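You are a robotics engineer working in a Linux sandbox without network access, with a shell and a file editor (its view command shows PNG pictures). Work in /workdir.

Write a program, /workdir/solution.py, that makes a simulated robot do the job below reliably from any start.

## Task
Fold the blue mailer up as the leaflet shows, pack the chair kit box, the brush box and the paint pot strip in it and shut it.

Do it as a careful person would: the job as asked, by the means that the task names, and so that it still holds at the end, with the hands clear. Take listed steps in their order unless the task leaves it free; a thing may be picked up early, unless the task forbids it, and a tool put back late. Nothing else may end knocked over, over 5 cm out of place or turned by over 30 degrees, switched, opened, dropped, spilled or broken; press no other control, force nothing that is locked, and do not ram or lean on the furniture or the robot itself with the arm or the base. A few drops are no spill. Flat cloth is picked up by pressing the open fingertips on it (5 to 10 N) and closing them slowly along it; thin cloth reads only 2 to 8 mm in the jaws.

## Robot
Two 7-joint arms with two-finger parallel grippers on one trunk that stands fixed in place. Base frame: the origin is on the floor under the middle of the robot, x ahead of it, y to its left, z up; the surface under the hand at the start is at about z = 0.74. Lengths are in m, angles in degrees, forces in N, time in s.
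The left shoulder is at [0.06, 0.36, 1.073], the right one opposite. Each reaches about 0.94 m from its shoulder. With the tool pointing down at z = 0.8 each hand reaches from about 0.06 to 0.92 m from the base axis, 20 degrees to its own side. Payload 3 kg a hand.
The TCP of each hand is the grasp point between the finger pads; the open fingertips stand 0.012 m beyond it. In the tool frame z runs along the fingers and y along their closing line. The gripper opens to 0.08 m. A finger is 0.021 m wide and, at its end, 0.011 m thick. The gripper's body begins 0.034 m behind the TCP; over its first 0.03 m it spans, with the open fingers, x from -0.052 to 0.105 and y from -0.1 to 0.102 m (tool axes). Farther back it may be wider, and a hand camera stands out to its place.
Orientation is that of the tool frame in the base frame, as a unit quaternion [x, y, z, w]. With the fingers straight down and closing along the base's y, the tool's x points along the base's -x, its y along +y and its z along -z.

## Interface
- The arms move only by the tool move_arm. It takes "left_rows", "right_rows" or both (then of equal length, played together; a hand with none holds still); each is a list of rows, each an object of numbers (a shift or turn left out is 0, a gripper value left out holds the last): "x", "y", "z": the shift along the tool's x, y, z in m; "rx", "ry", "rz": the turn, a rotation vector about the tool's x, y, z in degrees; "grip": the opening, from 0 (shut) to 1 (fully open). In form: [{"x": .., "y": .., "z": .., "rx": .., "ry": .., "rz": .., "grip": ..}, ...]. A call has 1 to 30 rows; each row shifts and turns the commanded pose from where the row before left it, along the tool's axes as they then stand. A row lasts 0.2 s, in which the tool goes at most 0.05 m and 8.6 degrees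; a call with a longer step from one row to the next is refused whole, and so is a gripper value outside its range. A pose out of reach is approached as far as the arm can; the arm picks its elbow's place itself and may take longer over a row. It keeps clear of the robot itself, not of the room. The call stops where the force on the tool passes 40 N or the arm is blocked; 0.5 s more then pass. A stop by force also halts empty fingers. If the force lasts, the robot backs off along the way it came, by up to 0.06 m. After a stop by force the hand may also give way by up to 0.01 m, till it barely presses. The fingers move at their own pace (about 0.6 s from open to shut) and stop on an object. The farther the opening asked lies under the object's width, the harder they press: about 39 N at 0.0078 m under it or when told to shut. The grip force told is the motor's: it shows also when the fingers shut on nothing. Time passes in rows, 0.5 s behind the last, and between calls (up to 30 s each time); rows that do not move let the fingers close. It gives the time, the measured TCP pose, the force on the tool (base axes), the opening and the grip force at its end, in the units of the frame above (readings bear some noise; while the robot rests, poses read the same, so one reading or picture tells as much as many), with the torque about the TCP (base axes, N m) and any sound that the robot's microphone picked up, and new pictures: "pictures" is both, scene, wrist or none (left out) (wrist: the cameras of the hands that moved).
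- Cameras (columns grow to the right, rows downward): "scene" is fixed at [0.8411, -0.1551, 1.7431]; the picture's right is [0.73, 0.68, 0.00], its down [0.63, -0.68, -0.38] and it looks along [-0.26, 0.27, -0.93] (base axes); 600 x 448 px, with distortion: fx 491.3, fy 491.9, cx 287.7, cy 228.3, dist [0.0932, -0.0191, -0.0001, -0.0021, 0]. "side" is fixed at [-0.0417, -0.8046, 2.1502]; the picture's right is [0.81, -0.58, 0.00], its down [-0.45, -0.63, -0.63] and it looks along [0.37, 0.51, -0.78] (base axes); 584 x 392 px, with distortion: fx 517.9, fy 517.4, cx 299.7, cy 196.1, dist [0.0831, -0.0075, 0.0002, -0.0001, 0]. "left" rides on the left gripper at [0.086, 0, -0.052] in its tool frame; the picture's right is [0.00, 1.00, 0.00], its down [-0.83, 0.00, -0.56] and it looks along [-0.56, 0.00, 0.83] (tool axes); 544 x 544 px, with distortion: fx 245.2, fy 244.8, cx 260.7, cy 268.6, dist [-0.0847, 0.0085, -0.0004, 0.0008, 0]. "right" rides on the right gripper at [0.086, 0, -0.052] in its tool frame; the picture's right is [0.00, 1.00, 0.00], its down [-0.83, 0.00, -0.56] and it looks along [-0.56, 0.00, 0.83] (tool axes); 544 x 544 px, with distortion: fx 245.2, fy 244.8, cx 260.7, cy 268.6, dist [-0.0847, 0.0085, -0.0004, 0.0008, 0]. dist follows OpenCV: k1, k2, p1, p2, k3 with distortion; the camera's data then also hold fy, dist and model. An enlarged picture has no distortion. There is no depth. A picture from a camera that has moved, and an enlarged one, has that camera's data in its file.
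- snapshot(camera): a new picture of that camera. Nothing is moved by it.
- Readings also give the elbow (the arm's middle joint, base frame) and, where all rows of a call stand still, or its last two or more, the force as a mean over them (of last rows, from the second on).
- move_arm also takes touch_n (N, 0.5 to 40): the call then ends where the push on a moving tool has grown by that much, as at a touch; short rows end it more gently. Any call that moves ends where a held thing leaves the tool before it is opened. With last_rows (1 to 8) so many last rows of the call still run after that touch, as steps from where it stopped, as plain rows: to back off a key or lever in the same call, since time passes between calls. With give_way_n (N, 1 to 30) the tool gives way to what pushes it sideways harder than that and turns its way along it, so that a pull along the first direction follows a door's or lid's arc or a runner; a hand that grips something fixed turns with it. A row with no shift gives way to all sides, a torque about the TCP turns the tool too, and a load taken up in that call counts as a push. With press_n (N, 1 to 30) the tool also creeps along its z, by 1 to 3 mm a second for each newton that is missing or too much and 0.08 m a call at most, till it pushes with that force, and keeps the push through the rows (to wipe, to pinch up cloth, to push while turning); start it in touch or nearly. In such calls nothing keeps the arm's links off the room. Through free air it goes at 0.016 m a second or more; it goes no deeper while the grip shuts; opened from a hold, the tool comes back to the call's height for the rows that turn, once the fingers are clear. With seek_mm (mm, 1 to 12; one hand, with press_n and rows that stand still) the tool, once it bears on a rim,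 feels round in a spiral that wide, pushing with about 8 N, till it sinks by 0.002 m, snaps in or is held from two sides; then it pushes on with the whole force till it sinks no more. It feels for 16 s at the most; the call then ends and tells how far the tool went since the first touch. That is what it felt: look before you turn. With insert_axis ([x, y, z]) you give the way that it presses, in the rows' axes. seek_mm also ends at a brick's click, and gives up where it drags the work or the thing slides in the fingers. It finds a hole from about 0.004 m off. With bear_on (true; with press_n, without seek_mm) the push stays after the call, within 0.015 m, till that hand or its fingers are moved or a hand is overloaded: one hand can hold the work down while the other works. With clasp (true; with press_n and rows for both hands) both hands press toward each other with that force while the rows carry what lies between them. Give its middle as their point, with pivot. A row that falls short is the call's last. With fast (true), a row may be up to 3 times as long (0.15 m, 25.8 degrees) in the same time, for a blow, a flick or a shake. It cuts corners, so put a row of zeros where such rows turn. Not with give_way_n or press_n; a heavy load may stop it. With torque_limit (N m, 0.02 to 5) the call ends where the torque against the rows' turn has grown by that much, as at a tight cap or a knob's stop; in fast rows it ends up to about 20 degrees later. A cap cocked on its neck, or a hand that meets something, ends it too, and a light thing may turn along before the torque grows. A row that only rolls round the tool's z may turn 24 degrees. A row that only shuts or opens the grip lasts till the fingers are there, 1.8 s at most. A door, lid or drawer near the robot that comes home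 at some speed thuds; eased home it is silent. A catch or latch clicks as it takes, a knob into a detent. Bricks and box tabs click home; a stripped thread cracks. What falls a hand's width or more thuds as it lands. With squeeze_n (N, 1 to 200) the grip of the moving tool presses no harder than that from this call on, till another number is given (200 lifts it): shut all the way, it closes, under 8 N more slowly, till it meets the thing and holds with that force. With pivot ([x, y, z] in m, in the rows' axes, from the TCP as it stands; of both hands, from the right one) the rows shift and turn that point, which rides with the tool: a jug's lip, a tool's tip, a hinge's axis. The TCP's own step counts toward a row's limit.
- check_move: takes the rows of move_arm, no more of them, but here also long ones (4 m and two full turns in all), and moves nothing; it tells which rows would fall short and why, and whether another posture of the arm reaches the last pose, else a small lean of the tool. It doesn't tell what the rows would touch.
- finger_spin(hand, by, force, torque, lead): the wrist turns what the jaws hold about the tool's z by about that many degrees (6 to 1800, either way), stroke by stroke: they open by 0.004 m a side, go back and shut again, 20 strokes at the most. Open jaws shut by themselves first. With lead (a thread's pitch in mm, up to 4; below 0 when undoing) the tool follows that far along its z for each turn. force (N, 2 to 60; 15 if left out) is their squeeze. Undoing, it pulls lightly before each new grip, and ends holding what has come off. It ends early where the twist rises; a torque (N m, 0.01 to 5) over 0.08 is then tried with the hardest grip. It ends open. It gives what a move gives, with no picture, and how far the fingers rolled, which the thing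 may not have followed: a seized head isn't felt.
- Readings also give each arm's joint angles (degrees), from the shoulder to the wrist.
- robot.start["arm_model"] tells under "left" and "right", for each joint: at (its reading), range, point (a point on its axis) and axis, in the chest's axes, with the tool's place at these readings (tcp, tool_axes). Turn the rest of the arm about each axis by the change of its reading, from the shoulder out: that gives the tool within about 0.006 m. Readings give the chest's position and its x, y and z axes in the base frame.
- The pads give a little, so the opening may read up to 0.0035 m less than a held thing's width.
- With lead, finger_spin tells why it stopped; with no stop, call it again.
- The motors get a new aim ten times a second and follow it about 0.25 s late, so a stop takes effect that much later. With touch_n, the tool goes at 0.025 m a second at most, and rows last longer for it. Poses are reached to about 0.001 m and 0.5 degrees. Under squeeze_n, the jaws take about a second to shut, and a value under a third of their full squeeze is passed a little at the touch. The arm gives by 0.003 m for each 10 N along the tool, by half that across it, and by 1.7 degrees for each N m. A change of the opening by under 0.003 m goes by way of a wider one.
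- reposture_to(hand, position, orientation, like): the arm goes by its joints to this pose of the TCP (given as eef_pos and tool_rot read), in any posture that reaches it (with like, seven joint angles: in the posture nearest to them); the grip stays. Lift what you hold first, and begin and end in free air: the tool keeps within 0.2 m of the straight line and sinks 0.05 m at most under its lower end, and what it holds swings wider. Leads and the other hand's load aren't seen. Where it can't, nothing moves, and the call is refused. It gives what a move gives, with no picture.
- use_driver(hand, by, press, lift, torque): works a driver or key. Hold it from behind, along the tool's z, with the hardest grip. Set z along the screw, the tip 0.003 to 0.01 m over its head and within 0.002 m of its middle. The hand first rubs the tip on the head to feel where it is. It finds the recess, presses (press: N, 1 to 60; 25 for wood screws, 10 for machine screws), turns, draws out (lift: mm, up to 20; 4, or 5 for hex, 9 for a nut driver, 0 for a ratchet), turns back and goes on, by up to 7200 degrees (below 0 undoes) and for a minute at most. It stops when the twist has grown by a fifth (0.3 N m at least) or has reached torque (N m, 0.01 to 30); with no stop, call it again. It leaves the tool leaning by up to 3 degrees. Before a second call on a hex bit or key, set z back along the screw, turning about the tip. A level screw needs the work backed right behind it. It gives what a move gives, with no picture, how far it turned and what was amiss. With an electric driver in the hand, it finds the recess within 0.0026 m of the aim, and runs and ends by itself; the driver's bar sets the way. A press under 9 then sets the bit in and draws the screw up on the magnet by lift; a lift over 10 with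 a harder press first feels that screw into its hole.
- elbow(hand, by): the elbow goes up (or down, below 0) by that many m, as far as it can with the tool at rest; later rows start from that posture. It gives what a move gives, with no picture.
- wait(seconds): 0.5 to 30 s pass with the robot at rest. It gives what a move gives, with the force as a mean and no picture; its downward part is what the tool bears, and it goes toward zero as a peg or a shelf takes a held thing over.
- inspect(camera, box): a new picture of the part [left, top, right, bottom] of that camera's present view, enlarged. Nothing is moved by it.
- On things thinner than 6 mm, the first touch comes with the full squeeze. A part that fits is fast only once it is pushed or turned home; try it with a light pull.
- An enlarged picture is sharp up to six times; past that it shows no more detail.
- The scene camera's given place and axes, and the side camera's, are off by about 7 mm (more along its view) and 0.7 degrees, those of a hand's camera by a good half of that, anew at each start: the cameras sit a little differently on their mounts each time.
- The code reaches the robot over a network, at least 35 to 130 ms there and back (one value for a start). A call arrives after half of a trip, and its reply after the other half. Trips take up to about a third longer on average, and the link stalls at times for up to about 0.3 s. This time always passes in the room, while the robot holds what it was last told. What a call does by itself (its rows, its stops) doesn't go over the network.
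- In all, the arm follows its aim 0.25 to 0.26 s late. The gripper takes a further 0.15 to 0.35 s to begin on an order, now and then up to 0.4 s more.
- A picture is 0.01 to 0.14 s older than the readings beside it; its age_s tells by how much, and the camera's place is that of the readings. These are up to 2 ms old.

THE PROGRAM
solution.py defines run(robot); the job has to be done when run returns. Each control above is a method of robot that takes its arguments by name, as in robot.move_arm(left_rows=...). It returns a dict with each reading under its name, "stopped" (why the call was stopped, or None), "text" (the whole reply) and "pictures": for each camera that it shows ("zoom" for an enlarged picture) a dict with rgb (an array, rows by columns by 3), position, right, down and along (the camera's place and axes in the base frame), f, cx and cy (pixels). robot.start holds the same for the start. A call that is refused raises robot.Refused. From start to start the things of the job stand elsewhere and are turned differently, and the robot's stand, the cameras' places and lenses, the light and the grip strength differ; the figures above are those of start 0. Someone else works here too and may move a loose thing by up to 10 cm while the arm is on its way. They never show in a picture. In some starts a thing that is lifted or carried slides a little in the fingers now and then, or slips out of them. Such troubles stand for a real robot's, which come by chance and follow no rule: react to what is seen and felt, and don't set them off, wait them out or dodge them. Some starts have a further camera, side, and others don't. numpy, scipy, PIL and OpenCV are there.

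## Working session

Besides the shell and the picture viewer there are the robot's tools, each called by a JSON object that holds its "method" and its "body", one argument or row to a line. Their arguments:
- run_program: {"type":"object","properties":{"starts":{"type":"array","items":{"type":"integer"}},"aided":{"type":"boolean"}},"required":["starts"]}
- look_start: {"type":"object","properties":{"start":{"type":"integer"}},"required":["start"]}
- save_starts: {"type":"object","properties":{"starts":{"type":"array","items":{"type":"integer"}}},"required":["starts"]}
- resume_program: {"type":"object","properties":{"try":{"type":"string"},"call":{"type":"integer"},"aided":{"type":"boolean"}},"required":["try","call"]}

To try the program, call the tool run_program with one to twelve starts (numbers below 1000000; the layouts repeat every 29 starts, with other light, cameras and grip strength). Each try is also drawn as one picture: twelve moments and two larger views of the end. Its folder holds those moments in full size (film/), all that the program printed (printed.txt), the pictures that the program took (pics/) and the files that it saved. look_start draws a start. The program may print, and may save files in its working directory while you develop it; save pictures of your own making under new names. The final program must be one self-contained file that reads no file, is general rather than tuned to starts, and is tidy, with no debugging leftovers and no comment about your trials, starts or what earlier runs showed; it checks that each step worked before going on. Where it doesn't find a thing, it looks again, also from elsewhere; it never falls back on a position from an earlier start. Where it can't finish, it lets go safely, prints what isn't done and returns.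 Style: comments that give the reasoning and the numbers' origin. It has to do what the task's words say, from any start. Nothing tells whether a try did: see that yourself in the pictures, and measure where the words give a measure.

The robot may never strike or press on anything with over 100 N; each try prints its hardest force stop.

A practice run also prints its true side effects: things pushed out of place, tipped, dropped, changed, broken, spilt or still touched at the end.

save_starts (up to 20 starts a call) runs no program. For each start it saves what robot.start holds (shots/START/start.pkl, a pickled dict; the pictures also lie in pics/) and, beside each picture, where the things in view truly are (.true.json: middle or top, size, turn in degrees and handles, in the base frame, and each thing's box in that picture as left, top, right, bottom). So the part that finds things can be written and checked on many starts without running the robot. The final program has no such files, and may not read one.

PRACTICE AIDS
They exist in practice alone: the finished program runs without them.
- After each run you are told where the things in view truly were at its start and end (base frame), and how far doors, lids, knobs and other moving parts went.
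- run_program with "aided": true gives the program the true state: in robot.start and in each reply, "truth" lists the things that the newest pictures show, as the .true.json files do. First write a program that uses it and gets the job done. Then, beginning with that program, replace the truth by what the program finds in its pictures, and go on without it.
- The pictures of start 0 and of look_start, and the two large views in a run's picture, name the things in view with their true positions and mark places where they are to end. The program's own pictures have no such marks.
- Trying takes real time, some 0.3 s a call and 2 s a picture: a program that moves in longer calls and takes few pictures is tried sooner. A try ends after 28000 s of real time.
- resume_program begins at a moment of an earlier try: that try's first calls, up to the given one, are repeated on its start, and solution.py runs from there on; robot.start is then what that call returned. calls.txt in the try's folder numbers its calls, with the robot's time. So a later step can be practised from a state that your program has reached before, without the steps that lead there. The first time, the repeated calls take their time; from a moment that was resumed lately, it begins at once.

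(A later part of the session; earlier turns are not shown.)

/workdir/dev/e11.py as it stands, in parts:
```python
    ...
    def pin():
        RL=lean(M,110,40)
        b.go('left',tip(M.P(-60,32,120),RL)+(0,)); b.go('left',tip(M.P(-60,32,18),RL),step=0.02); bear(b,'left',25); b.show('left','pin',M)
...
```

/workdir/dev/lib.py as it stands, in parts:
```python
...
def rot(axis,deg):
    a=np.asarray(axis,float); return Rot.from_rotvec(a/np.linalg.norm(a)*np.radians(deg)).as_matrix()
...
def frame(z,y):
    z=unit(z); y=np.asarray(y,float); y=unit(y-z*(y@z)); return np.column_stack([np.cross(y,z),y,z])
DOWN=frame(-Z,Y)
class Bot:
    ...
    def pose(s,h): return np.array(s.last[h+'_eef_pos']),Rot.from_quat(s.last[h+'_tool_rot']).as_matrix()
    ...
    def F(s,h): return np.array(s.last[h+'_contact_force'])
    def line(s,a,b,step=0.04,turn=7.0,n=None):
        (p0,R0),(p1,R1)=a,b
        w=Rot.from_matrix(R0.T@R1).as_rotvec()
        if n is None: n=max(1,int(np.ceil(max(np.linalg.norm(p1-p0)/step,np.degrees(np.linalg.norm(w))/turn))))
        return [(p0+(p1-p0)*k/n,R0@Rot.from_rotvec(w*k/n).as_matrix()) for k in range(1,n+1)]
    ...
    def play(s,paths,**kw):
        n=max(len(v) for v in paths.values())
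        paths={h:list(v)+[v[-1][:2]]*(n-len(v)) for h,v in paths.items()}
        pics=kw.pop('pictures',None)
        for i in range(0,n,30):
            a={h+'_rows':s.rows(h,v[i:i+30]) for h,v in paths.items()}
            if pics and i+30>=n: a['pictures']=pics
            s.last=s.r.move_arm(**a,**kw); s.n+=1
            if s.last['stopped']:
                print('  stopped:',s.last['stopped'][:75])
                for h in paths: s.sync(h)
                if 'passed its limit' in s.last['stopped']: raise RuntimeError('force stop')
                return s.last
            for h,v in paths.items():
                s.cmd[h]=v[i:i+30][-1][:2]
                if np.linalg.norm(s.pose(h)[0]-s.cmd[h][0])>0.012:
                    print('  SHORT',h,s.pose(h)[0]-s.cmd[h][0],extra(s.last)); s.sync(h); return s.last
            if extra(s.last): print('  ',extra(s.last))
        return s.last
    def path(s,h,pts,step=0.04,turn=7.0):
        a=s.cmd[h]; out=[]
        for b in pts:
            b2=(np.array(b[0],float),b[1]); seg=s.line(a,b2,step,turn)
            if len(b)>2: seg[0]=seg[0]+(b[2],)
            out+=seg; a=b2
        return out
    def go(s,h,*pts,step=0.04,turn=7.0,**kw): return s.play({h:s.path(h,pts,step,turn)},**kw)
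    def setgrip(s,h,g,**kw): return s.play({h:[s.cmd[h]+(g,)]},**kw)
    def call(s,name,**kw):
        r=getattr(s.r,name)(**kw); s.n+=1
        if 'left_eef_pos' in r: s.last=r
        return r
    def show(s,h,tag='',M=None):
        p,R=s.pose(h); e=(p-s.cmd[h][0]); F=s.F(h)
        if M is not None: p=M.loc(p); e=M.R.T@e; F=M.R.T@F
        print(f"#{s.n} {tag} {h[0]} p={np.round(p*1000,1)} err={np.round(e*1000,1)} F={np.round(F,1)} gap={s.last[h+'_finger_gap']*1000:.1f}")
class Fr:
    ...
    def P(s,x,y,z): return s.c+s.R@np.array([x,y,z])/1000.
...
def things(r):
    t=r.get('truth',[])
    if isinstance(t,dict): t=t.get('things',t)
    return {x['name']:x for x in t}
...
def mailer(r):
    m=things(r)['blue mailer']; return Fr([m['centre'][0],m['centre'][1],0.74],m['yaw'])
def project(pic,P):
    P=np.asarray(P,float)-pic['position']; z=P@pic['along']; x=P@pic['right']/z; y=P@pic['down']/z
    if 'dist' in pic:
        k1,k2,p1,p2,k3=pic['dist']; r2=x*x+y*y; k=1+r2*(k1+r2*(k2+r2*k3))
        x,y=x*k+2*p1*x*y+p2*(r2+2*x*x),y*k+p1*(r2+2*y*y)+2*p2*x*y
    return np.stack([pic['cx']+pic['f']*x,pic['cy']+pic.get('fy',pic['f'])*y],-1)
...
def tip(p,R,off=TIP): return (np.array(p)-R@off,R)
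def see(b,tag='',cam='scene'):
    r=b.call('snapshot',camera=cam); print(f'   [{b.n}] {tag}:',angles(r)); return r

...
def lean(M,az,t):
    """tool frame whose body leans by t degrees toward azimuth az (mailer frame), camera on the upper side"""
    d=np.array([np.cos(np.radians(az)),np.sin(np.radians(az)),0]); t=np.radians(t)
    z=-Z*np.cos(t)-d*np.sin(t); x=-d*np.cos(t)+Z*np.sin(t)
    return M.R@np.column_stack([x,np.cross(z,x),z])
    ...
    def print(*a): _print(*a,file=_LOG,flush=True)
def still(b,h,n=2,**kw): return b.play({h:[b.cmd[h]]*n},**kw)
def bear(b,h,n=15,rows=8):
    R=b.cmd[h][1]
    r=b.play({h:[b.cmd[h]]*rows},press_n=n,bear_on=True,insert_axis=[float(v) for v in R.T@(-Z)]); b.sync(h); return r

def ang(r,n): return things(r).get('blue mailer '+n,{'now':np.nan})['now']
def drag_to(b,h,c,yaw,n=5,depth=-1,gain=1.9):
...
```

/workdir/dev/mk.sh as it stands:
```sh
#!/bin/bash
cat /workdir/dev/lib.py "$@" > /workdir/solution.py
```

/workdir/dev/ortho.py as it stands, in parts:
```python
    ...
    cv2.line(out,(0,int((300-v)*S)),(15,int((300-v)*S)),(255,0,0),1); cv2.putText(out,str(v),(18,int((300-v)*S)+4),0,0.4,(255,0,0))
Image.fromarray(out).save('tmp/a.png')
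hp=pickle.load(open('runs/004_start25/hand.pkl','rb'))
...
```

{"method": "run_program", "body": {
  "starts": [25],
  "aided": true
}}

```text
start 25: the program ran to its end; ended at 290 s after 175 calls; force stops 0; side effects: none; picture: runs/022_start25/film.png
truly, at the start (base frame, m): blue mailer middle [0.596, 0.073, 0.741], turned -99.0 degrees; chair kit box middle [0.525, -0.408, 0.76], turned -6.0 degrees; blue mailer inside top [0.6, 0.073, 0.743], turned -99.0 degrees; brush box middle [0.534, -0.324, 0.76], turned -6.0 degrees; paint pot strip middle [0.542, -0.249, 0.76], turned -6.0 degrees; blue mailer left back ear middle [0.694, 0.167, 0.741], turned to 0.0 degrees (shut 90.0, open 0.0); blue mailer left outer wall middle [0.614, 0.194, 0.741], turned to -0.0 degrees (shut 90.0, open 0.0); blue mailer back wall middle [0.68, 0.061, 0.741], turned to -0.0 degrees (shut 90.0, open 0.0); blue mailer left wall top middle [0.619, 0.231, 0.741], turned to -0.0 degrees (shut 90.0, open 0.0); blue mailer left front ear middle [0.529, 0.192, 0.741], turned to -0.0 degrees (shut 90.0, open 0.0); blue mailer left inner wall middle [0.625, 0.266, 0.741], turned to -0.0 degrees (shut 90.0, open 0.0); blue mailer left lid wing middle [0.777, 0.149, 0.741], turned to 0.0 degrees (shut 90.0, open 0.0); blue mailer front wall middle [0.512, 0.086, 0.741], turned to 0.0 degrees (shut 90.0, open 0.0); blue mailer lid middle [0.762, 0.048, 0.741], turned to -0.0 degrees (shut 90.0, open 0.0); blue mailer right back ear middle [0.662, -0.045, 0.741], turned to 0.0 degrees (shut 90.0, open 0.0); blue mailer right outer wall middle [0.578, -0.047, 0.741], turned to -0.0 degrees (shut 90.0, open 0.0)
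truly, at the end (base frame, m): blue mailer middle [0.513, 0.036, 0.742], turned -91.0 degrees; chair kit box middle [0.525, -0.408, 0.76], turned -6.0 degrees; blue mailer inside top [0.517, 0.036, 0.743], turned -91.0 degrees; brush box middle [0.534, -0.324, 0.76], turned -6.0 degrees; paint pot strip middle [0.542, -0.249, 0.76], turned -6.0 degrees; packing board middle [0.534, -0.324, 0.746], turned -6.0 degrees; blue mailer left lid wing middle [0.683, 0.135, 0.742], turned to 0.0 degrees (shut 90.0, open 0.0); yellow painting t-shirt middle [0.907, 0.468, 0.784]; blue mailer left back ear middle [0.599, 0.142, 0.742], turned to 0.2 degrees (shut 90.0, open 0.0); blue mailer left inner wall middle [0.516, 0.231, 0.742], turned to -0.0 degrees (shut 90.0, open 0.0); blue mailer left wall top middle [0.516, 0.195, 0.742], turned to -0.0 degrees (shut 90.0, open 0.0); blue mailer right inner wall middle [0.51, -0.159, 0.742], turned to -0.0 degrees (shut 90.0, open 0.0); blue mailer left outer wall middle [0.515, 0.158, 0.742], turned to 0.0 degrees (shut 90.0, open 0.0); blue mailer right wall top middle [0.511, -0.123, 0.742], turned to -0.0 degrees (shut 90.0, open 0.0); blue mailer lid middle [0.682, 0.033, 0.742], turned to 0.1 degrees (shut 90.0, open 0.0); blue mailer tuck flap middle [0.761, 0.032, 0.742], turned to 0.0 degrees (shut 90.0, open 0.0)
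truly, parts that move: blue mailer left back ear turns from 90 (shut) to 0 (open) degrees: 0 at the start, 0 to 0.2 on the way, 0.2 at the end; blue mailer left outer wall turns from 90 (shut) to 0 (open) degrees: -0 at the start, -0.1 to 1.2 on the way, 0 at the end; blue mailer back wall turns from 90 (shut) to 0 (open) degrees: -0 at the start, -0.1 to 2.4 on the way, -0.1 at the end; blue mailer left wall top turns from 90 (shut) to 0 (open) degrees: -0 at the start, -0 to -0 on the way, -0 at the end; blue mailer left front ear turns from 90 (shut) to 0 (open) degrees: -0 at the start, -0 to 0.6 on the way, 0.5 at the end; blue mailer left inner wall turns from 90 (shut) to 0 (open) degrees: -0 at the start, -0 to -0 on the way, -0 at the end; blue mailer left lid wing turns from 90 (shut) to 0 (open) degrees: 0 at the start, 0 to 0.1 on the way, 0 at the end; blue mailer front wall turns from 90 (shut) to 0 (open) degrees: 0 at the start, -41.4 to 128.5 on the way, 30.4 at the end
```

```bash
cd /workdir; dev/lg | sed -E 's/ [A-Z]+=-?1\b//g' | grep -v stopped
```

```text
/workdir/runs/022_start25
   [2] drag: | [0.596, 0.073, 0.741] yaw -99.0 tilt 0
   [8] drag: | [0.555, 0.062, 0.742] yaw -94.0 tilt 0
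   [14] drag: | [0.519, 0.056, 0.742] yaw -92.0 tilt 0
   [20] drag: FW=-2 | [0.494, 0.05, 0.742] yaw -91.0 tilt 0
#23 pin l p=[-62.9  41.7  18.4] err=[0. 0. 0.] F=[-3.7 -7.7 24.5] gap=0.1
#28 pinch r p=[ 59.5 -94.5  37.5] err=[-0.5 -0.1  0. ] F=[-1.   0.1 -0.6] gap=4.8
   [29] : BW=2 FW=28 | [0.501, 0.047, 0.743] yaw -87.0 tilt 2
#32 to 128 T=[ 0.1  -0.46  0.18] r p=[ 59.2 -14.7  49.5] err=[-0.8  2.4  3.9] F=[0.9 2.3 7.6] gap=3.2
   [33] held: FW=128 | [0.492, 0.042, 0.741] yaw -91.0 tilt 0
#35 to 74 T=[ 0.06 -0.41 -0.19] r p=[ 58.7 -67.7  59.8] err=[-1.3 -0.8  4.5] F=[ 0.2 -2.6  8.2] gap=2.9
   [36] held: FW=74 | [0.495, 0.041, 0.742] yaw -91.0 tilt 0
#39 pin l p=[-62.7  36.8  18.5] err=[0. 0. 0.] F=[-3.6 -7.  25.2] gap=0.1
   [42] free: FW=71 | [0.495, 0.041, 0.741] yaw -91.0 tilt 0
#45 to 60 T=[-0.   -0.05 -0.05] r p=[ 58.5 -80.6  53.8] err=[-1.5 -1.1  3.8] F=[ 3.5 -3.2  7.8] gap=2.5
   [46] held: FW=60 | [0.496, 0.041, 0.741] yaw -91.0 tilt 0
   [49] free: FW=59 | [0.496, 0.041, 0.741] yaw -91.0 tilt 0
#52 to 50 T=[-0.04 -0.08  0.03] r p=[ 58.9 -89.1  47.4] err=[-1.1 -1.6  3. ] F=[ 0.3 -2.   5.5] gap=2.7
   [53] held: FW=49 | [0.496, 0.041, 0.741] yaw -91.0 tilt 0
   [56] free: FW=56 | [0.496, 0.041, 0.741] yaw -91.0 tilt 0
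#59 to 40 T=[-0.05 -0.1  -0.02] r p=[ 59.1 -96.3  39.8] err=[-0.9 -1.9  2.3] F=[ 1.7 -4.   6.6] gap=2.6
   [60] held: FW=39 | [0.496, 0.041, 0.741] yaw -91.0 tilt 0
   [63] free: FW=56 | [0.496, 0.041, 0.741] yaw -91.0 tilt 0
#66 to 30 T=[-0.04 -0.29 -0.2 ] r p=[  59.5 -101.8   31.4] err=[-0.5 -1.8  1.9] F=[ 0.3 -4.2  5.1] gap=2.6
   [67] held: FW=29 | [0.497, 0.041, 0.741] yaw -91.0 tilt 0
   [70] free: FW=50 | [0.497, 0.041, 0.741] yaw -91.0 tilt 0
   [74] free: FW=49 | [0.497, 0.041, 0.741] yaw -91.0 tilt 0
#78 push 15 r p=[  59.9 -112.    31. ] err=[-0.1  0.2  0.1] F=[-0.4 -0.2  1.5] gap=0.0
   [79] held: FW=10 | [0.497, 0.041, 0.741] yaw -91.0 tilt 0
   [81] free: FW=31 | [0.497, 0.041, 0.741] yaw -91.0 tilt 0
#85 push 0 r p=[  59.8 -115.5   16.9] err=[-0.2 -0.1  0.6] F=[-0.2  0.6  2.2] gap=0.0
   [86] held: | [0.497, 0.041, 0.741] yaw -91.0 tilt 0
   [88] free: FW=36 | [0.498, 0.04, 0.741] yaw -91.0 tilt 0
#92 push -20 r p=[  60.  -113.7   -2.6] err=[-0.  -0.   0.9] F=[-2.7 -0.7  0.3] gap=0.0
   [93] held: FW=-17 | [0.498, 0.04, 0.742] yaw -91.0 tilt 0
   [95] free: FW=4 | [0.498, 0.04, 0.741] yaw -91.0 tilt 0
#99 push -45 r p=[  59.7 -103.   -25.4] err=[-0.3 -0.8  0. ] F=[-2.8 -2.6  1.7] gap=0.0
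   [100] held: FW=-41 | [0.497, 0.04, 0.742] yaw -91.0 tilt 1
   [102] free: FW=-5 | [0.497, 0.04, 0.742] yaw -91.0 tilt 0
   [104] : FW=-5 | [0.498, 0.04, 0.742] yaw -91.0 tilt 0
#109 pinch r p=[ 59.3 -94.7  36.8] err=[-0.7 -0.3 -0.7] F=[-0.4  1.9  0.8] gap=2.5
   [110] : FW=38 | [0.499, 0.04, 0.741] yaw -90.0 tilt 0
#113 to 90 T=[ 0.14 -0.54  0.08] r p=[ 58.1 -50.7  59.1] err=[-1.9  0.8  1.6] F=[-0.2  0.4  5.9] gap=2.5
   [114] held: FW=89 | [0.5, 0.039, 0.742] yaw -91.0 tilt 0
   [118] free: FW=30 | [0.5, 0.037, 0.742] yaw -91.0 tilt 0
hull 60 180 n [-0.865  0.002  0.501] h 22.4 top 31
hull 60 165 n [-0.839  0.222  0.497] h 31.1 top 52
hull 60 150 n [-0.75   0.43   0.502] h 49.2 top 69
hull 60 135 n [-0.612  0.609  0.505] h 63.0 top 80
hull 60 120 n [-0.438  0.745  0.504] h 70.9 top 85
hull 60 105 n [-0.22   0.835  0.505] h 73.4 top 82
hull 75 150 n [-0.834  0.487  0.261] h 65.7 top 87
hull 40 135 n [-0.451  0.451  0.77 ] h 32.6 top 46
hull 50 15 n [0.735 0.197 0.648] h 40.9 top 66
hull 50 30 n [0.665 0.377 0.645] h 36.5 top 65
hull 50 45 n [0.543 0.538 0.645] h 48.8 top 64
hull 50 60 n [0.384 0.66  0.646] h 55.8 top 68
hull 50 75 n [0.196 0.743 0.64 ] h 58.5 top 66
```

```bash
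cd /workdir
MUJOCO_GL=osmesa python3 -c "
import mujoco
m=mujoco.MjModel.from_xml_string('<mujoco/>'); r=mujoco.Renderer(m); print('ok')" 2>&1 | tail -1;  MUJOCO_GL=egl python3 -c "
import mujoco
m=mujoco.MjModel.from_xml_string('<mujoco/>'); r=mujoco.Renderer(m); print('ok')" 2>&1 | tail -1
python3 - <<'E'
import pickle,numpy as np,json,glob
s=pickle.load(open('/workdir/shots/25/start.pkl','rb'))
print(s['arm_model']['right']['range'])
for k in range(29):
    s=pickle.load(open(f'/workdir/shots/{k}/start.pkl','rb'))
    seen={}
    for f in glob.glob(f'/workdir/shots/{k}/pics/*.true.json'):
        for t in json.load(open(f))['things']: seen[t['name']]=t
    o=[f"{n[:9]}{t['centre'][:2]}{t.get('yaw','')}" for n,t in seen.items() if n in('blue mailer','packing board') or not any(w in n for w in('mailer','box','strip'))]
    print(k,np.round(s['chest position'],2)[2],' '.join(o).replace(', ',','))
E
```

```text
AttributeError: 'NoneType' object has no attribute 'glGetError'
AttributeError: 'NoneType' object has no attribute 'eglQueryString'
[[-164.0, 164.0], [-99.0, 99.0], [-164.0, 164.0], [6.0, 174.0], [-164.0, 164.0], [-33.0, 179.0], [-209.0, 119.0]]
0 1.07 blue mail[0.581,0.227]-117.0 packing b[0.716,-0.206]-43.0
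1 1.07 blue mail[0.521,0.128]-21.0 packing b[0.531,-0.181]-99.0
2 1.07 blue mail[0.526,0.245]-48.0 packing b[0.657,-0.234]55.0
3 1.07 blue mail[0.542,0.123]-75.0 packing b[0.681,-0.275]94.0
4 1.07 blue mail[0.549,0.13]-97.0 packing b[0.706,-0.213]155.0
5 1.07 blue mail[0.578,0.139]-59.0
6 1.07 blue mail[0.583,0.299]-120.0 packing b[0.554,-0.032]86.0
7 1.07 blue mail[0.52,0.065]-54.0 packing b[0.664,-0.311]-150.0
8 1.07 blue mail[0.461,0.179]-105.0 packing b[0.514,-0.212]142.0
9 1.07 blue mail[0.628,0.235]-99.0 packing b[0.653,-0.123]-105.0
10 1.07 blue mail[0.528,0.199]-50.0 packing b[0.614,-0.126]-112.0
11 1.07 blue mail[0.726,0.341]142.0 packing b[0.675,-0.149]-171.0
12 1.07 blue mail[0.711,0.182]57.0
13 1.07 blue mail[0.499,0.171]-71.0 packing b[0.662,-0.269]178.0
14 1.07 blue mail[0.608,0.362]-113.0 packing b[0.688,-0.101]-16.0
15 1.07 blue mail[0.586,0.059]-72.0
16 1.07 blue mail[0.524,0.085]-100.0 packing b[0.628,-0.331]108.0
17 1.07 blue mail[0.55,0.222]-131.0 packing b[0.515,-0.132]120.0
18 1.07 blue mail[0.619,0.184]-20.0
19 1.07 blue mail[0.53,0.23]-94.0
20 1.07 blue mail[0.672,0.232]160.0 packing b[0.754,-0.141]-92.0
21 1.07 blue mail[0.45,0.166]-84.0 packing b[0.551,-0.233]173.0
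22 1.07 blue mail[0.531,0.167]-99.0
23 1.07 blue mail[0.553,0.151]-60.0
24 1.07 blue mail[0.649,0.098]44.0 packing b[0.611,-0.319]-9.0
25 1.07 blue mail[0.596,0.073]-99.0
26 1.07 blue mail[0.544,0.089]-100.0 packing b[0.64,-0.265]44.0
27 1.07 blue mail[0.776,0.199]72.0 packing b[0.774,-0.217]-119.0
28 1.07 blue mail[0.635,0.223]-73.0 packing b[0.651,-0.163]-128.0
```

```bash
cd /workdir; cat > dev/layouts.py <<'E'
import sys; sys.path.insert(0,'dev')
from lib import *
ims=[]
xs=np.arange(1.15,0.15,-0.004); ys=np.arange(0.7,-0.6,-0.004)
G=np.stack([*np.meshgrid(xs,ys,indexing='ij'),np.full((len(xs),len(ys)),0.74)],-1)
for k in range(29):
    s=pickle.load(open(f'shots/{k}/start.pkl','rb')); o=[]
    for c in ('scene','side'):
        p=s['pictures'][c]; uv=project(p,G).astype(np.float32); o.append(cv2.remap(p['rgb'],uv[...,0],uv[...,1],cv2.INTER_LINEAR))
    im=np.where((o[1].sum(-1)==0)[...,None],o[0],o[1]).copy()
    for x in (0.3,0.4,0.5,0.8): cv2.line(im,(0,int((1.15-x)/0.004)),(12,int((1.15-x)/0.004)),(255,0,0))
    cv2.line(im,(175,240),(175,250),(255,0,0))
    cv2.putText(im,str(k),(3,15),0,0.55,(255,255,0),2); ims.append(im)
ims.append(ims[0]*0)
cv2.imwrite('tmp/a.png',np.vstack([np.hstack(ims[i:i+5]) for i in range(0,30,5)])[...,::-1])
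E
python3 dev/layouts.py
```

```text
(no output)
```

View /workdir/tmp/a.png

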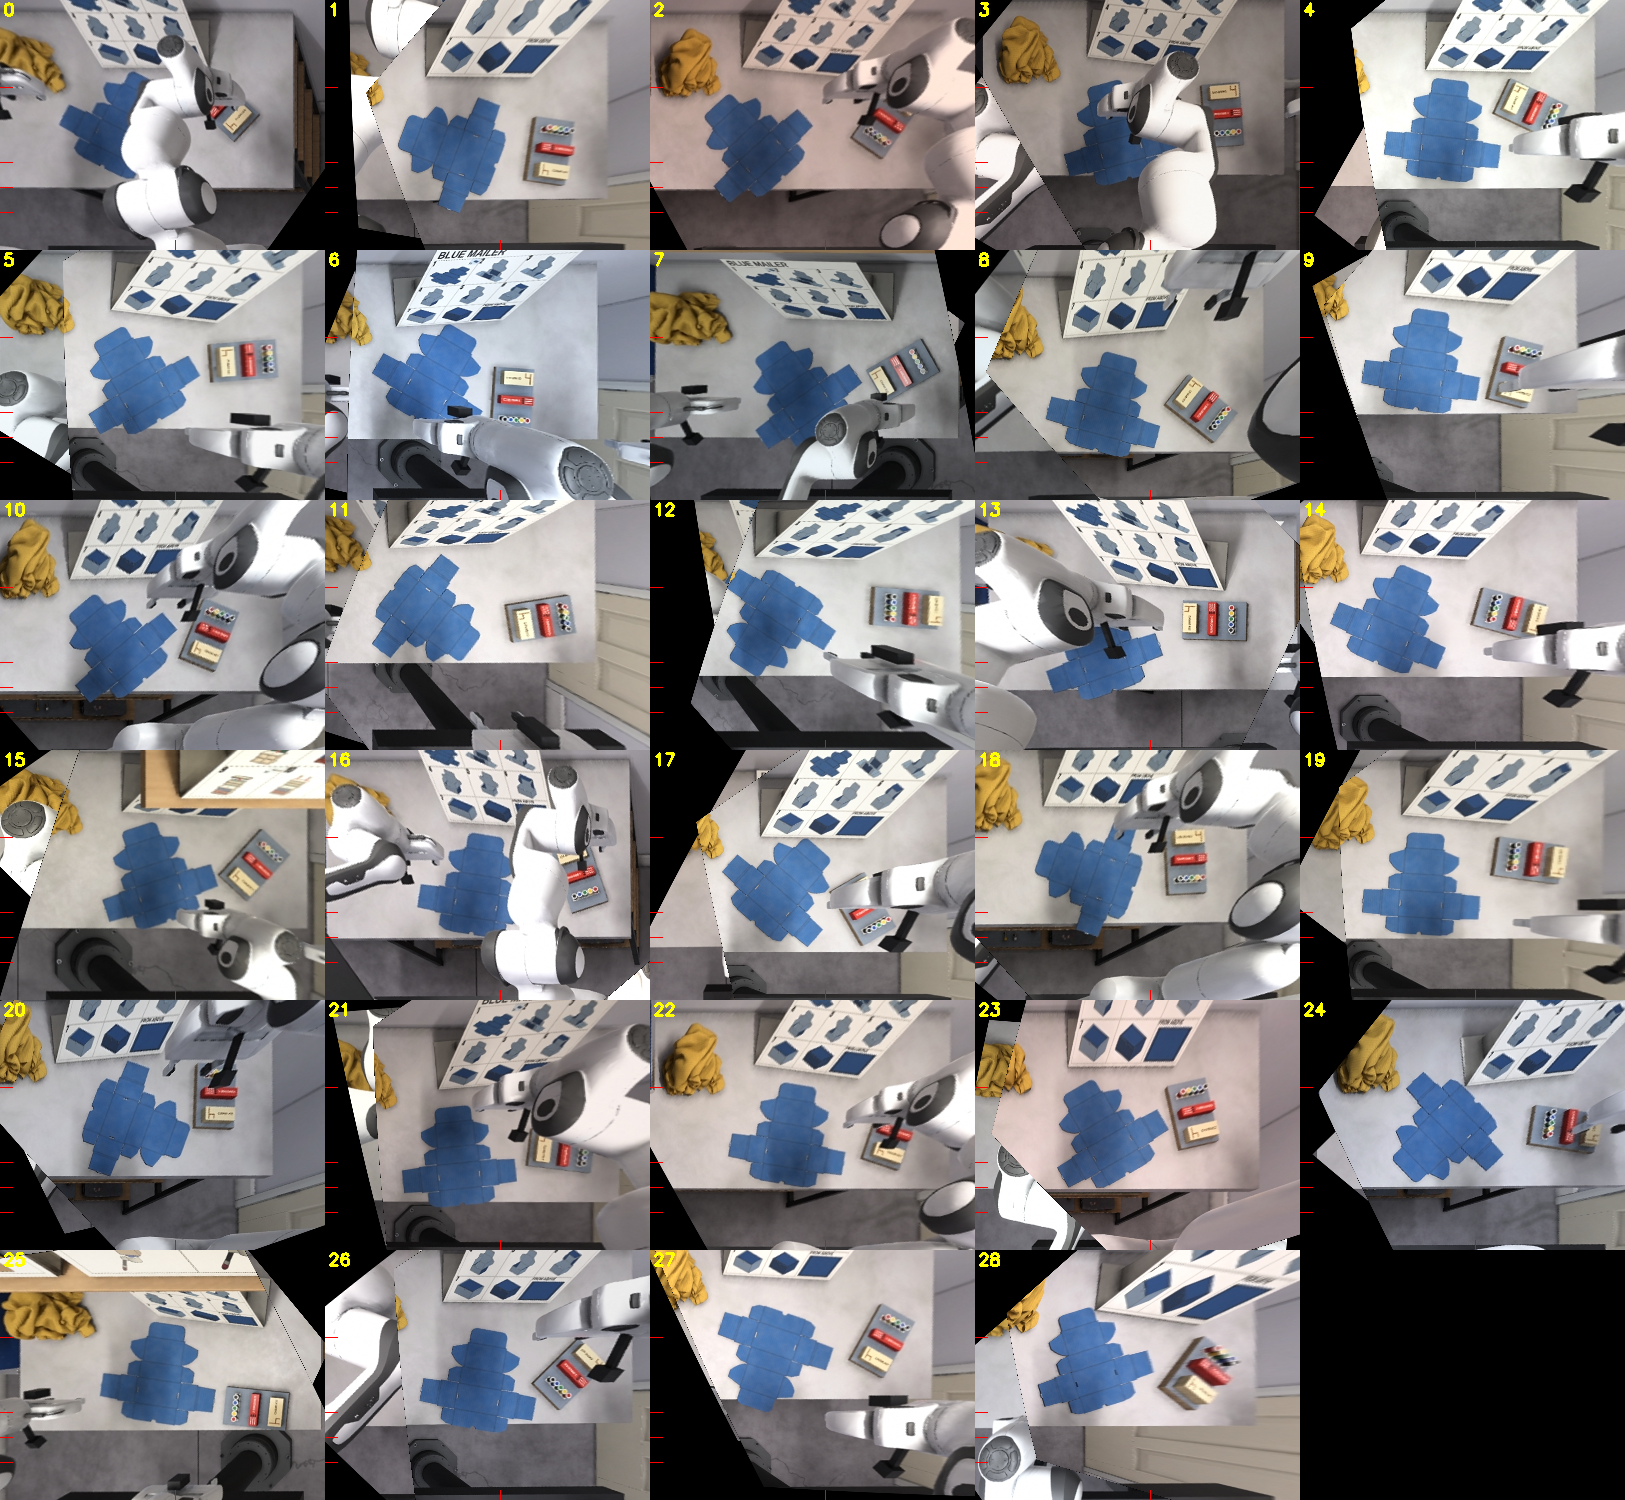

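```bash
cd /workdir
cat > dev/e12.py <<'E'
def run(robot):
    b=Bot(robot); M=mailer(robot.start); h='right'
    b.go('left',((0.5,0.45,1.05),DOWN))
    M=drag_to(b,h,(0.505,0.07),-90)
    RL=lean(M,20,15)
    b.go('right',tip(M.P(55,25,120),RL)+(0,)); b.go('right',tip(M.P(55,25,12),RL),step=0.02); bear(b,'right',25); b.show('right','pin',M)
    h='left'
    def Rt(t): return M.R@rot(X,-t)@rot(Y,-22)@frame(-Z,Y)
    def at(th,rad,a=None):
        t=np.radians(th); return (M.P(-58,-51.5-rad*np.cos(t),1.5+rad*np.sin(t)),Rt((th if a is None else a)-90))
    p,R=at(-8,54,35)
    b.go(h,(p+np.array([-0.03,0,0.09]),R,0.9),(p+np.array([-0.03,0,0.0]),R),step=0.02); b.go(h,(p,R),step=0.01)
    b.go(h,at(20,54,35),step=0.005)
    b.play({h:[(q[0],q[1],0.9*(1-k/11)) for k,q in enumerate(b.line(b.cmd[h],at(40,54),n=12))]}); still(b,h,3); b.show(h,'pinch',M); r=see(b)
    p,R=b.cmd['right']; b.go('right',(p+0.1*Z,R),((0.5,-0.25,0.95),R))
    b.play({h:[at(u,54) for u in np.arange(45,86,5)]}); b.show(h,'up',M); M=mailer(see(b))
    h='right'; W=rot(X,-85)
    def ear(ps,up=0):
        Q=rot(X,5)@rot(Z,ps); c=np.array([85,-51.5,1.5])+Q@np.array([26,0,50+up])
        return (M.P(*c),M.R@Q@rot(Y,15)@frame(-Z,-Y))
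    b.go(h,ear(0,50)+(0.6,)); b.go(h,ear(0),step=0.01); b.setgrip(h,0)
    a=0
    for t in (-30,-70,0,45,90,125,50,0,-45,90):
        b.play({h:[ear(u) for u in np.linspace(a,t,int(abs(t-a)/6)+2)[1:]]}); still(b,h,8)
        T=np.array(b.last[h+'_torque'])+np.cross(b.pose(h)[0]-M.P(85,-51.5,1.5),b.F(h))
        r=b.call('snapshot',camera='scene'); held=ang(r,'right front ear')
        a=t-30*np.sign(t-a) if abs(t-a)>35 else t
        g=np.linspace(0.1,1,10); b.play({h:[ear(u)+(k,) for u,k in zip(np.linspace(t,a,10),g)]}); still(b,h,2)
        r=b.call('snapshot',camera='scene'); f=ang(r,'right front ear'); print(t,'held',held,'Tz',round(T[2],3),'free',f,'wall',ang(r,'front wall'),things(r)['blue mailer']['yaw'])
        if np.isnan(f): f=a
        b.play({h:[ear(u) for u in np.linspace(a,f,int(abs(f-a)/6)+2)[1:]]}); a=f; b.setgrip(h,0)
E
dev/mk.sh dev/e12.py
```

```text
(no output)
```

{"method": "run_program", "body": {
  "starts": [25],
  "aided": true
}}

```text
start 25: the program crashed; ended at 51 s after 31 calls; force stops 0; side effects: none; picture: runs/023_start25/film.png
truly, at the start (base frame, m): blue mailer middle [0.596, 0.073, 0.741], turned -99.0 degrees; chair kit box middle [0.525, -0.408, 0.76], turned -6.0 degrees; blue mailer inside top [0.6, 0.073, 0.743], turned -99.0 degrees; brush box middle [0.534, -0.324, 0.76], turned -6.0 degrees; paint pot strip middle [0.542, -0.249, 0.76], turned -6.0 degrees; blue mailer left back ear middle [0.694, 0.167, 0.741], turned to 0.0 degrees (shut 90.0, open 0.0); blue mailer left outer wall middle [0.614, 0.194, 0.741], turned to -0.0 degrees (shut 90.0, open 0.0); blue mailer back wall middle [0.68, 0.061, 0.741], turned to -0.0 degrees (shut 90.0, open 0.0); blue mailer left wall top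 middle [0.619, 0.231, 0.741], turned to -0.0 degrees (shut 90.0, open 0.0); blue mailer left front ear middle [0.529, 0.192, 0.741], turned to -0.0 degrees (shut 90.0, open 0.0); blue mailer left inner wall middle [0.625, 0.266, 0.741], turned to -0.0 degrees (shut 90.0, open 0.0); blue mailer left lid wing middle [0.777, 0.149, 0.741], turned to 0.0 degrees (shut 90.0, open 0.0); blue mailer front wall middle [0.512, 0.086, 0.741], turned to 0.0 degrees (shut 90.0, open 0.0); blue mailer lid middle [0.762, 0.048, 0.741], turned to -0.0 degrees (shut 90.0, open 0.0); blue mailer right back ear middle [0.662, -0.045, 0.741], turned to 0.0 degrees (shut 90.0, open 0.0); blue mailer right outer wall middle [0.578, -0.047, 0.741], turned to -0.0 degrees (shut 90.0, open 0.0)
truly, at the end (base frame, m): blue mailer middle [0.51, 0.071, 0.742], turned -92.0 degrees; chair kit box middle [0.525, -0.408, 0.76], turned -6.0 degrees; blue mailer inside top [0.514, 0.071, 0.743], turned -92.0 degrees; brush box middle [0.534, -0.324, 0.76], turned -6.0 degrees; paint pot strip middle [0.542, -0.249, 0.76], turned -6.0 degrees; blue mailer left front ear middle [0.429, 0.181, 0.742], turned to 0.3 degrees (shut 90.0, open 0.0); blue mailer front wall middle [0.425, 0.073, 0.741], turned to -0.0 degrees (shut 90.0, open 0.0); blue mailer left outer wall middle [0.513, 0.193, 0.742], turned to 0.0 degrees (shut 90.0, open 0.0); blue mailer left wall top middle [0.514, 0.229, 0.742], turned to 0.0 degrees (shut 90.0, open 0.0); blue mailer left inner wall middle [0.515, 0.265, 0.742], turned to 0.0 degrees (shut 90.0, open 0.0); blue mailer right front ear middle [0.423, -0.034, 0.742], turned to 0.2 degrees (shut 90.0, open 0.0); packing board middle [0.534, -0.324, 0.746], turned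 -6.0 degrees; blue mailer left back ear middle [0.596, 0.176, 0.742], turned to 0.0 degrees (shut 90.0, open 0.0); blue mailer back wall middle [0.595, 0.068, 0.742], turned to 0.0 degrees (shut 90.0, open 0.0); blue mailer right inner wall middle [0.504, -0.124, 0.742], turned to 0.0 degrees (shut 90.0, open 0.0); blue mailer right outer wall middle [0.506, -0.051, 0.742], turned to 0.0 degrees (shut 90.0, open 0.0)
truly, parts that move: blue mailer left back ear turns from 90 (shut) to 0 (open) degrees: 0 at the start, 0 to 0 on the way, 0 at the end; blue mailer left outer wall turns from 90 (shut) to 0 (open) degrees: -0 at the start, -0 to -0 on the way, 0 at the end; blue mailer back wall turns from 90 (shut) to 0 (open) degrees: -0 at the start, -0 to 0.1 on the way, 0 at the end; blue mailer left wall top turns from 90 (shut) to 0 (open) degrees: -0 at the start, -0 to -0 on the way, 0 at the end; blue mailer left front ear turns from 90 (shut) to 0 (open) degrees: -0 at the start, -0 to 0.3 on the way, 0.3 at the end; blue mailer left inner wall turns from 90 (shut) to 0 (open) degrees: -0 at the start, -0 to -0 on the way, 0 at the end; blue mailer left lid wing turns from 90 (shut) to 0 (open) degrees: 0 at the start, 0 to 0 on the way, 0 at the end; blue mailer front wall turns from 90 (shut) to 0 (open) degrees: 0 at the start, -0.5 to 0 on the way, -0 at the end
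Traceback (most recent call last):
  File "solution.py", line 146, in run
    b.play({h:[at(u,54) for u in np.arange(45,86,5)]}); b.show(h,'up',M); M=mailer(see(b))
    ~~~~~~^^^^^^^^^^^^^^^^^^^^^^^^^^^^^^^^^^^^^^^^^^^^
  File "solution.py", line 41, in play
    s.last=s.r.move_arm(**a,**kw); s.n+=1
           ~~~~~~~~~~~~^^^^^^^^^^
Refused: row 1 steps farther than a row can; nothing moved
```

```bash
cd /workdir; dev/lg | sed -E 's/ [A-Z]+=-?1\b//g' | grep -v drag
```

```text
/workdir/runs/023_start25
#23 pin r p=[56.8 27.4 16.8] err=[0. 0. 0.] F=[ 3.1 -7.  24.4] gap=0.0
  SHORT left [0.0097 0.0258 0.1094] left hand out of reach, approached as far as the arm can: row 20 (row 20: joint 5 at its end (1 is at the shoulder); short by 0.015 m and 4.0 degrees)
  SHORT left [-0.0196  0.0243  0.1071] left hand out of reach, approached as far as the arm can: row 1 (row 1: joint 5 at its end (1 is at the shoulder); short by 0.007 m and 1.0 degrees)
  SHORT left [-0.0176  0.0144  0.0656] left hand out of reach, approached as far as the arm can: row 7 (row 7: joint 5 at its end (1 is at the shoulder); short by 0.006 m and 1.0 degrees)
  SHORT left [-0.0249  0.0123  0.0454] left hand out of reach, approached as far as the arm can: row 2 (row 2: joint 5 at its end (1 is at the shoulder); short by 0.005 m and 1.0 degrees)
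#28 pinch l p=[ -69.4 -118.2   81.6] err=[0. 0. 0.] F=[-0.3 -0.3  0.5] gap=64.9
   [29] : | [0.51, 0.071, 0.741] yaw -92.0 tilt 0
```

```bash
cd /workdir; python3 - <<'E'
s=open('dev/e12.py').read()
s=s.replace("RL=lean(M,20,15)","RL=lean(M,110,30)").replace("b.go('right',tip(M.P(55,25,120),RL)+(0,)); b.go('right',tip(M.P(55,25,12),RL),step=0.02); bear(b,'right',25); b.show('right','pin',M)","b.go('left',tip(M.P(-40,25,120),RL)+(0,)); b.go('left',tip(M.P(-40,25,16),RL),step=0.02); bear(b,'left',25)")
s=s.replace("    h='left'\n","    h='right'\n").replace("@rot(Y,-22)@frame(-Z,Y)","@frame(-Z,-Y)").replace("M.P(-58,","M.P(72,")
s=s.replace("p,R=b.cmd['right']; b.go('right',(p+0.1*Z,R),((0.5,-0.25,0.95),R))","p,R=b.cmd['left']; b.go('left',(p+0.1*Z,R),((0.55,0.35,0.95),DOWN))")
s=s.replace("h='right'; W=","h='left'; W=").replace("rot(Z,ps); c=np.array([85,-51.5,1.5])+Q@np.array([26,","rot(Z,-ps); c=np.array([-85,-51.5,1.5])+Q@np.array([-26,").replace("M.R@Q@rot(Y,15)@frame(-Z,-Y)","M.R@Q@rot(Y,-10)@frame(-Z,Y)").replace("right front ear","left front ear").replace("M.P(85,-51.5,1.5)","M.P(-85,-51.5,1.5)")
open('dev/e12.py','w').write(s)
E
dev/mk.sh dev/e12.py
```

```text
(no output)
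```

{"method": "run_program", "body": {
  "starts": [25],
  "aided": true
}}

```text
start 25: the program crashed; ended at 11 s after 6 calls; force stops 1, the hardest at 40 N; side effects: mailer is still touched; picture: runs/024_start25/film.png
truly, at the start (base frame, m): blue mailer middle [0.596, 0.073, 0.741], turned -99.0 degrees; chair kit box middle [0.525, -0.408, 0.76], turned -6.0 degrees; blue mailer inside top [0.6, 0.073, 0.743], turned -99.0 degrees; brush box middle [0.534, -0.324, 0.76], turned -6.0 degrees; paint pot strip middle [0.542, -0.249, 0.76], turned -6.0 degrees; blue mailer left back ear middle [0.694, 0.167, 0.741], turned to 0.0 degrees (shut 90.0, open 0.0); blue mailer left outer wall middle [0.614, 0.194, 0.741], turned to -0.0 degrees (shut 90.0, open 0.0); blue mailer back wall middle [0.68, 0.061, 0.741], turned to -0.0 degrees (shut 90.0, open 0.0); blue mailer left wall top middle [0.619, 0.231, 0.741], turned to -0.0 degrees (shut 90.0, open 0.0); blue mailer left front ear middle [0.529, 0.192, 0.741], turned to -0.0 degrees (shut 90.0, open 0.0); blue mailer left inner wall middle [0.625, 0.266, 0.741], turned to -0.0 degrees (shut 90.0, open 0.0); blue mailer left lid wing middle [0.777, 0.149, 0.741], turned to 0.0 degrees (shut 90.0, open 0.0); blue mailer front wall middle [0.512, 0.086, 0.741], turned to 0.0 degrees (shut 90.0, open 0.0); blue mailer lid middle [0.762, 0.048, 0.741], turned to -0.0 degrees (shut 90.0, open 0.0); blue mailer right back ear middle [0.662, -0.045, 0.741], turned to 0.0 degrees (shut 90.0, open 0.0); blue mailer right outer wall middle [0.578, -0.047, 0.741], turned to -0.0 degrees (shut 90.0, open 0.0)
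truly, at the end (base frame, m): blue mailer middle [0.561, 0.07, 0.741], turned -96.0 degrees; chair kit box middle [0.525, -0.408, 0.76], turned -6.0 degrees; blue mailer inside top [0.565, 0.07, 0.743], turned -96.0 degrees; brush box middle [0.534, -0.324, 0.76], turned -6.0 degrees; paint pot strip middle [0.542, -0.249, 0.76], turned -6.0 degrees; blue mailer front wall middle [0.477, 0.078, 0.742], turned to 0.0 degrees (shut 90.0, open 0.0); blue mailer back wall middle [0.646, 0.062, 0.742], turned to 0.0 degrees (shut 90.0, open 0.0); blue mailer right front ear middle [0.467, -0.029, 0.742], turned to 0.1 degrees (shut 90.0, open 0.0); blue mailer left front ear middle [0.488, 0.185, 0.742], turned to 0.1 degrees (shut 90.0, open 0.0); blue mailer right outer wall middle [0.549, -0.051, 0.742], turned to 0.0 degrees (shut 90.0, open 0.0); blue mailer left outer wall middle [0.573, 0.191, 0.742], turned to 0.0 degrees (shut 90.0, open 0.0); blue mailer right back ear middle [0.633, -0.045, 0.742], turned to 0.1 degrees (shut 90.0, open 0.0); blue mailer left back ear middle [0.655, 0.169, 0.742], turned to 0.1 degrees (shut 90.0, open 0.0); blue mailer right wall top middle [0.545, -0.088, 0.742], turned to 0.0 degrees (shut 90.0, open 0.0); blue mailer left wall top middle [0.577, 0.228, 0.742], turned to 0.0 degrees (shut 90.0, open 0.0); blue mailer lid middle [0.728, 0.053, 0.742], turned to -0.0 degrees (shut 90.0, open 0.0)
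truly, parts that move: blue mailer left back ear turns from 90 (shut) to 0 (open) degrees: 0 at the start, 0 to 0.1 on the way, 0.1 at the end; blue mailer left outer wall turns from 90 (shut) to 0 (open) degrees: -0 at the start, -0 to -0 on the way, 0 at the end; blue mailer back wall turns from 90 (shut) to 0 (open) degrees: -0 at the start, -0 to -0 on the way, 0 at the end; blue mailer left wall top turns from 90 (shut) to 0 (open) degrees: -0 at the start, -0 to -0 on the way, 0 at the end; blue mailer left front ear turns from 90 (shut) to 0 (open) degrees: -0 at the start, -0 to 0.1 on the way, 0.1 at the end; blue mailer left inner wall turns from 90 (shut) to 0 (open) degrees: -0 at the start, -0 to -0 on the way, -0 at the end; blue mailer left lid wing turns from 90 (shut) to 0 (open) degrees: 0 at the start, 0 to 0 on the way, 0 at the end; blue mailer front wall turns from 90 (shut) to 0 (open) degrees: 0 at the start, 0 to 0 on the way, 0 at the end
Traceback (most recent call last):
  File "solution.py", line 134, in run
    M=drag_to(b,h,(0.505,0.07),-90)
  File "solution.py", line 129, in drag_to
    b.go(h,tip(q,R1),step=0.01,turn=3); b.go(h,tip(q+0.03*Z,R1),tip(q+(0.03,-0.15,0.08),R1))
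    ~~~~^^^^^^^^^^^^^^^^^^^^^^^^^^^^^^
  File "solution.py", line 60, in go
    def go(s,h,*pts,step=0.04,turn=7.0,**kw): return s.play({h:s.path(h,pts,step,turn)},**kw)
                                                     ~~~~~~^^^^^^^^^^^^^^^^^^^^^^^^^^^^^^^^^^
  File "solution.py", line 45, in play
    if 'passed its limit' in s.last['stopped']: raise RuntimeError('force stop')
                                                ^^^^^^^^^^^^^^^^^^^^^^^^^^^^^^^^
RuntimeError: force stop
```

```bash
cd /workdir; dev/lg | sed -E 's/ [A-Z]+=-?1\b//g' | grep -v drag
```

```text
/workdir/runs/024_start25
  stopped: stopped in row 9 (right hand): the force on the tool passed its limit at 40
```

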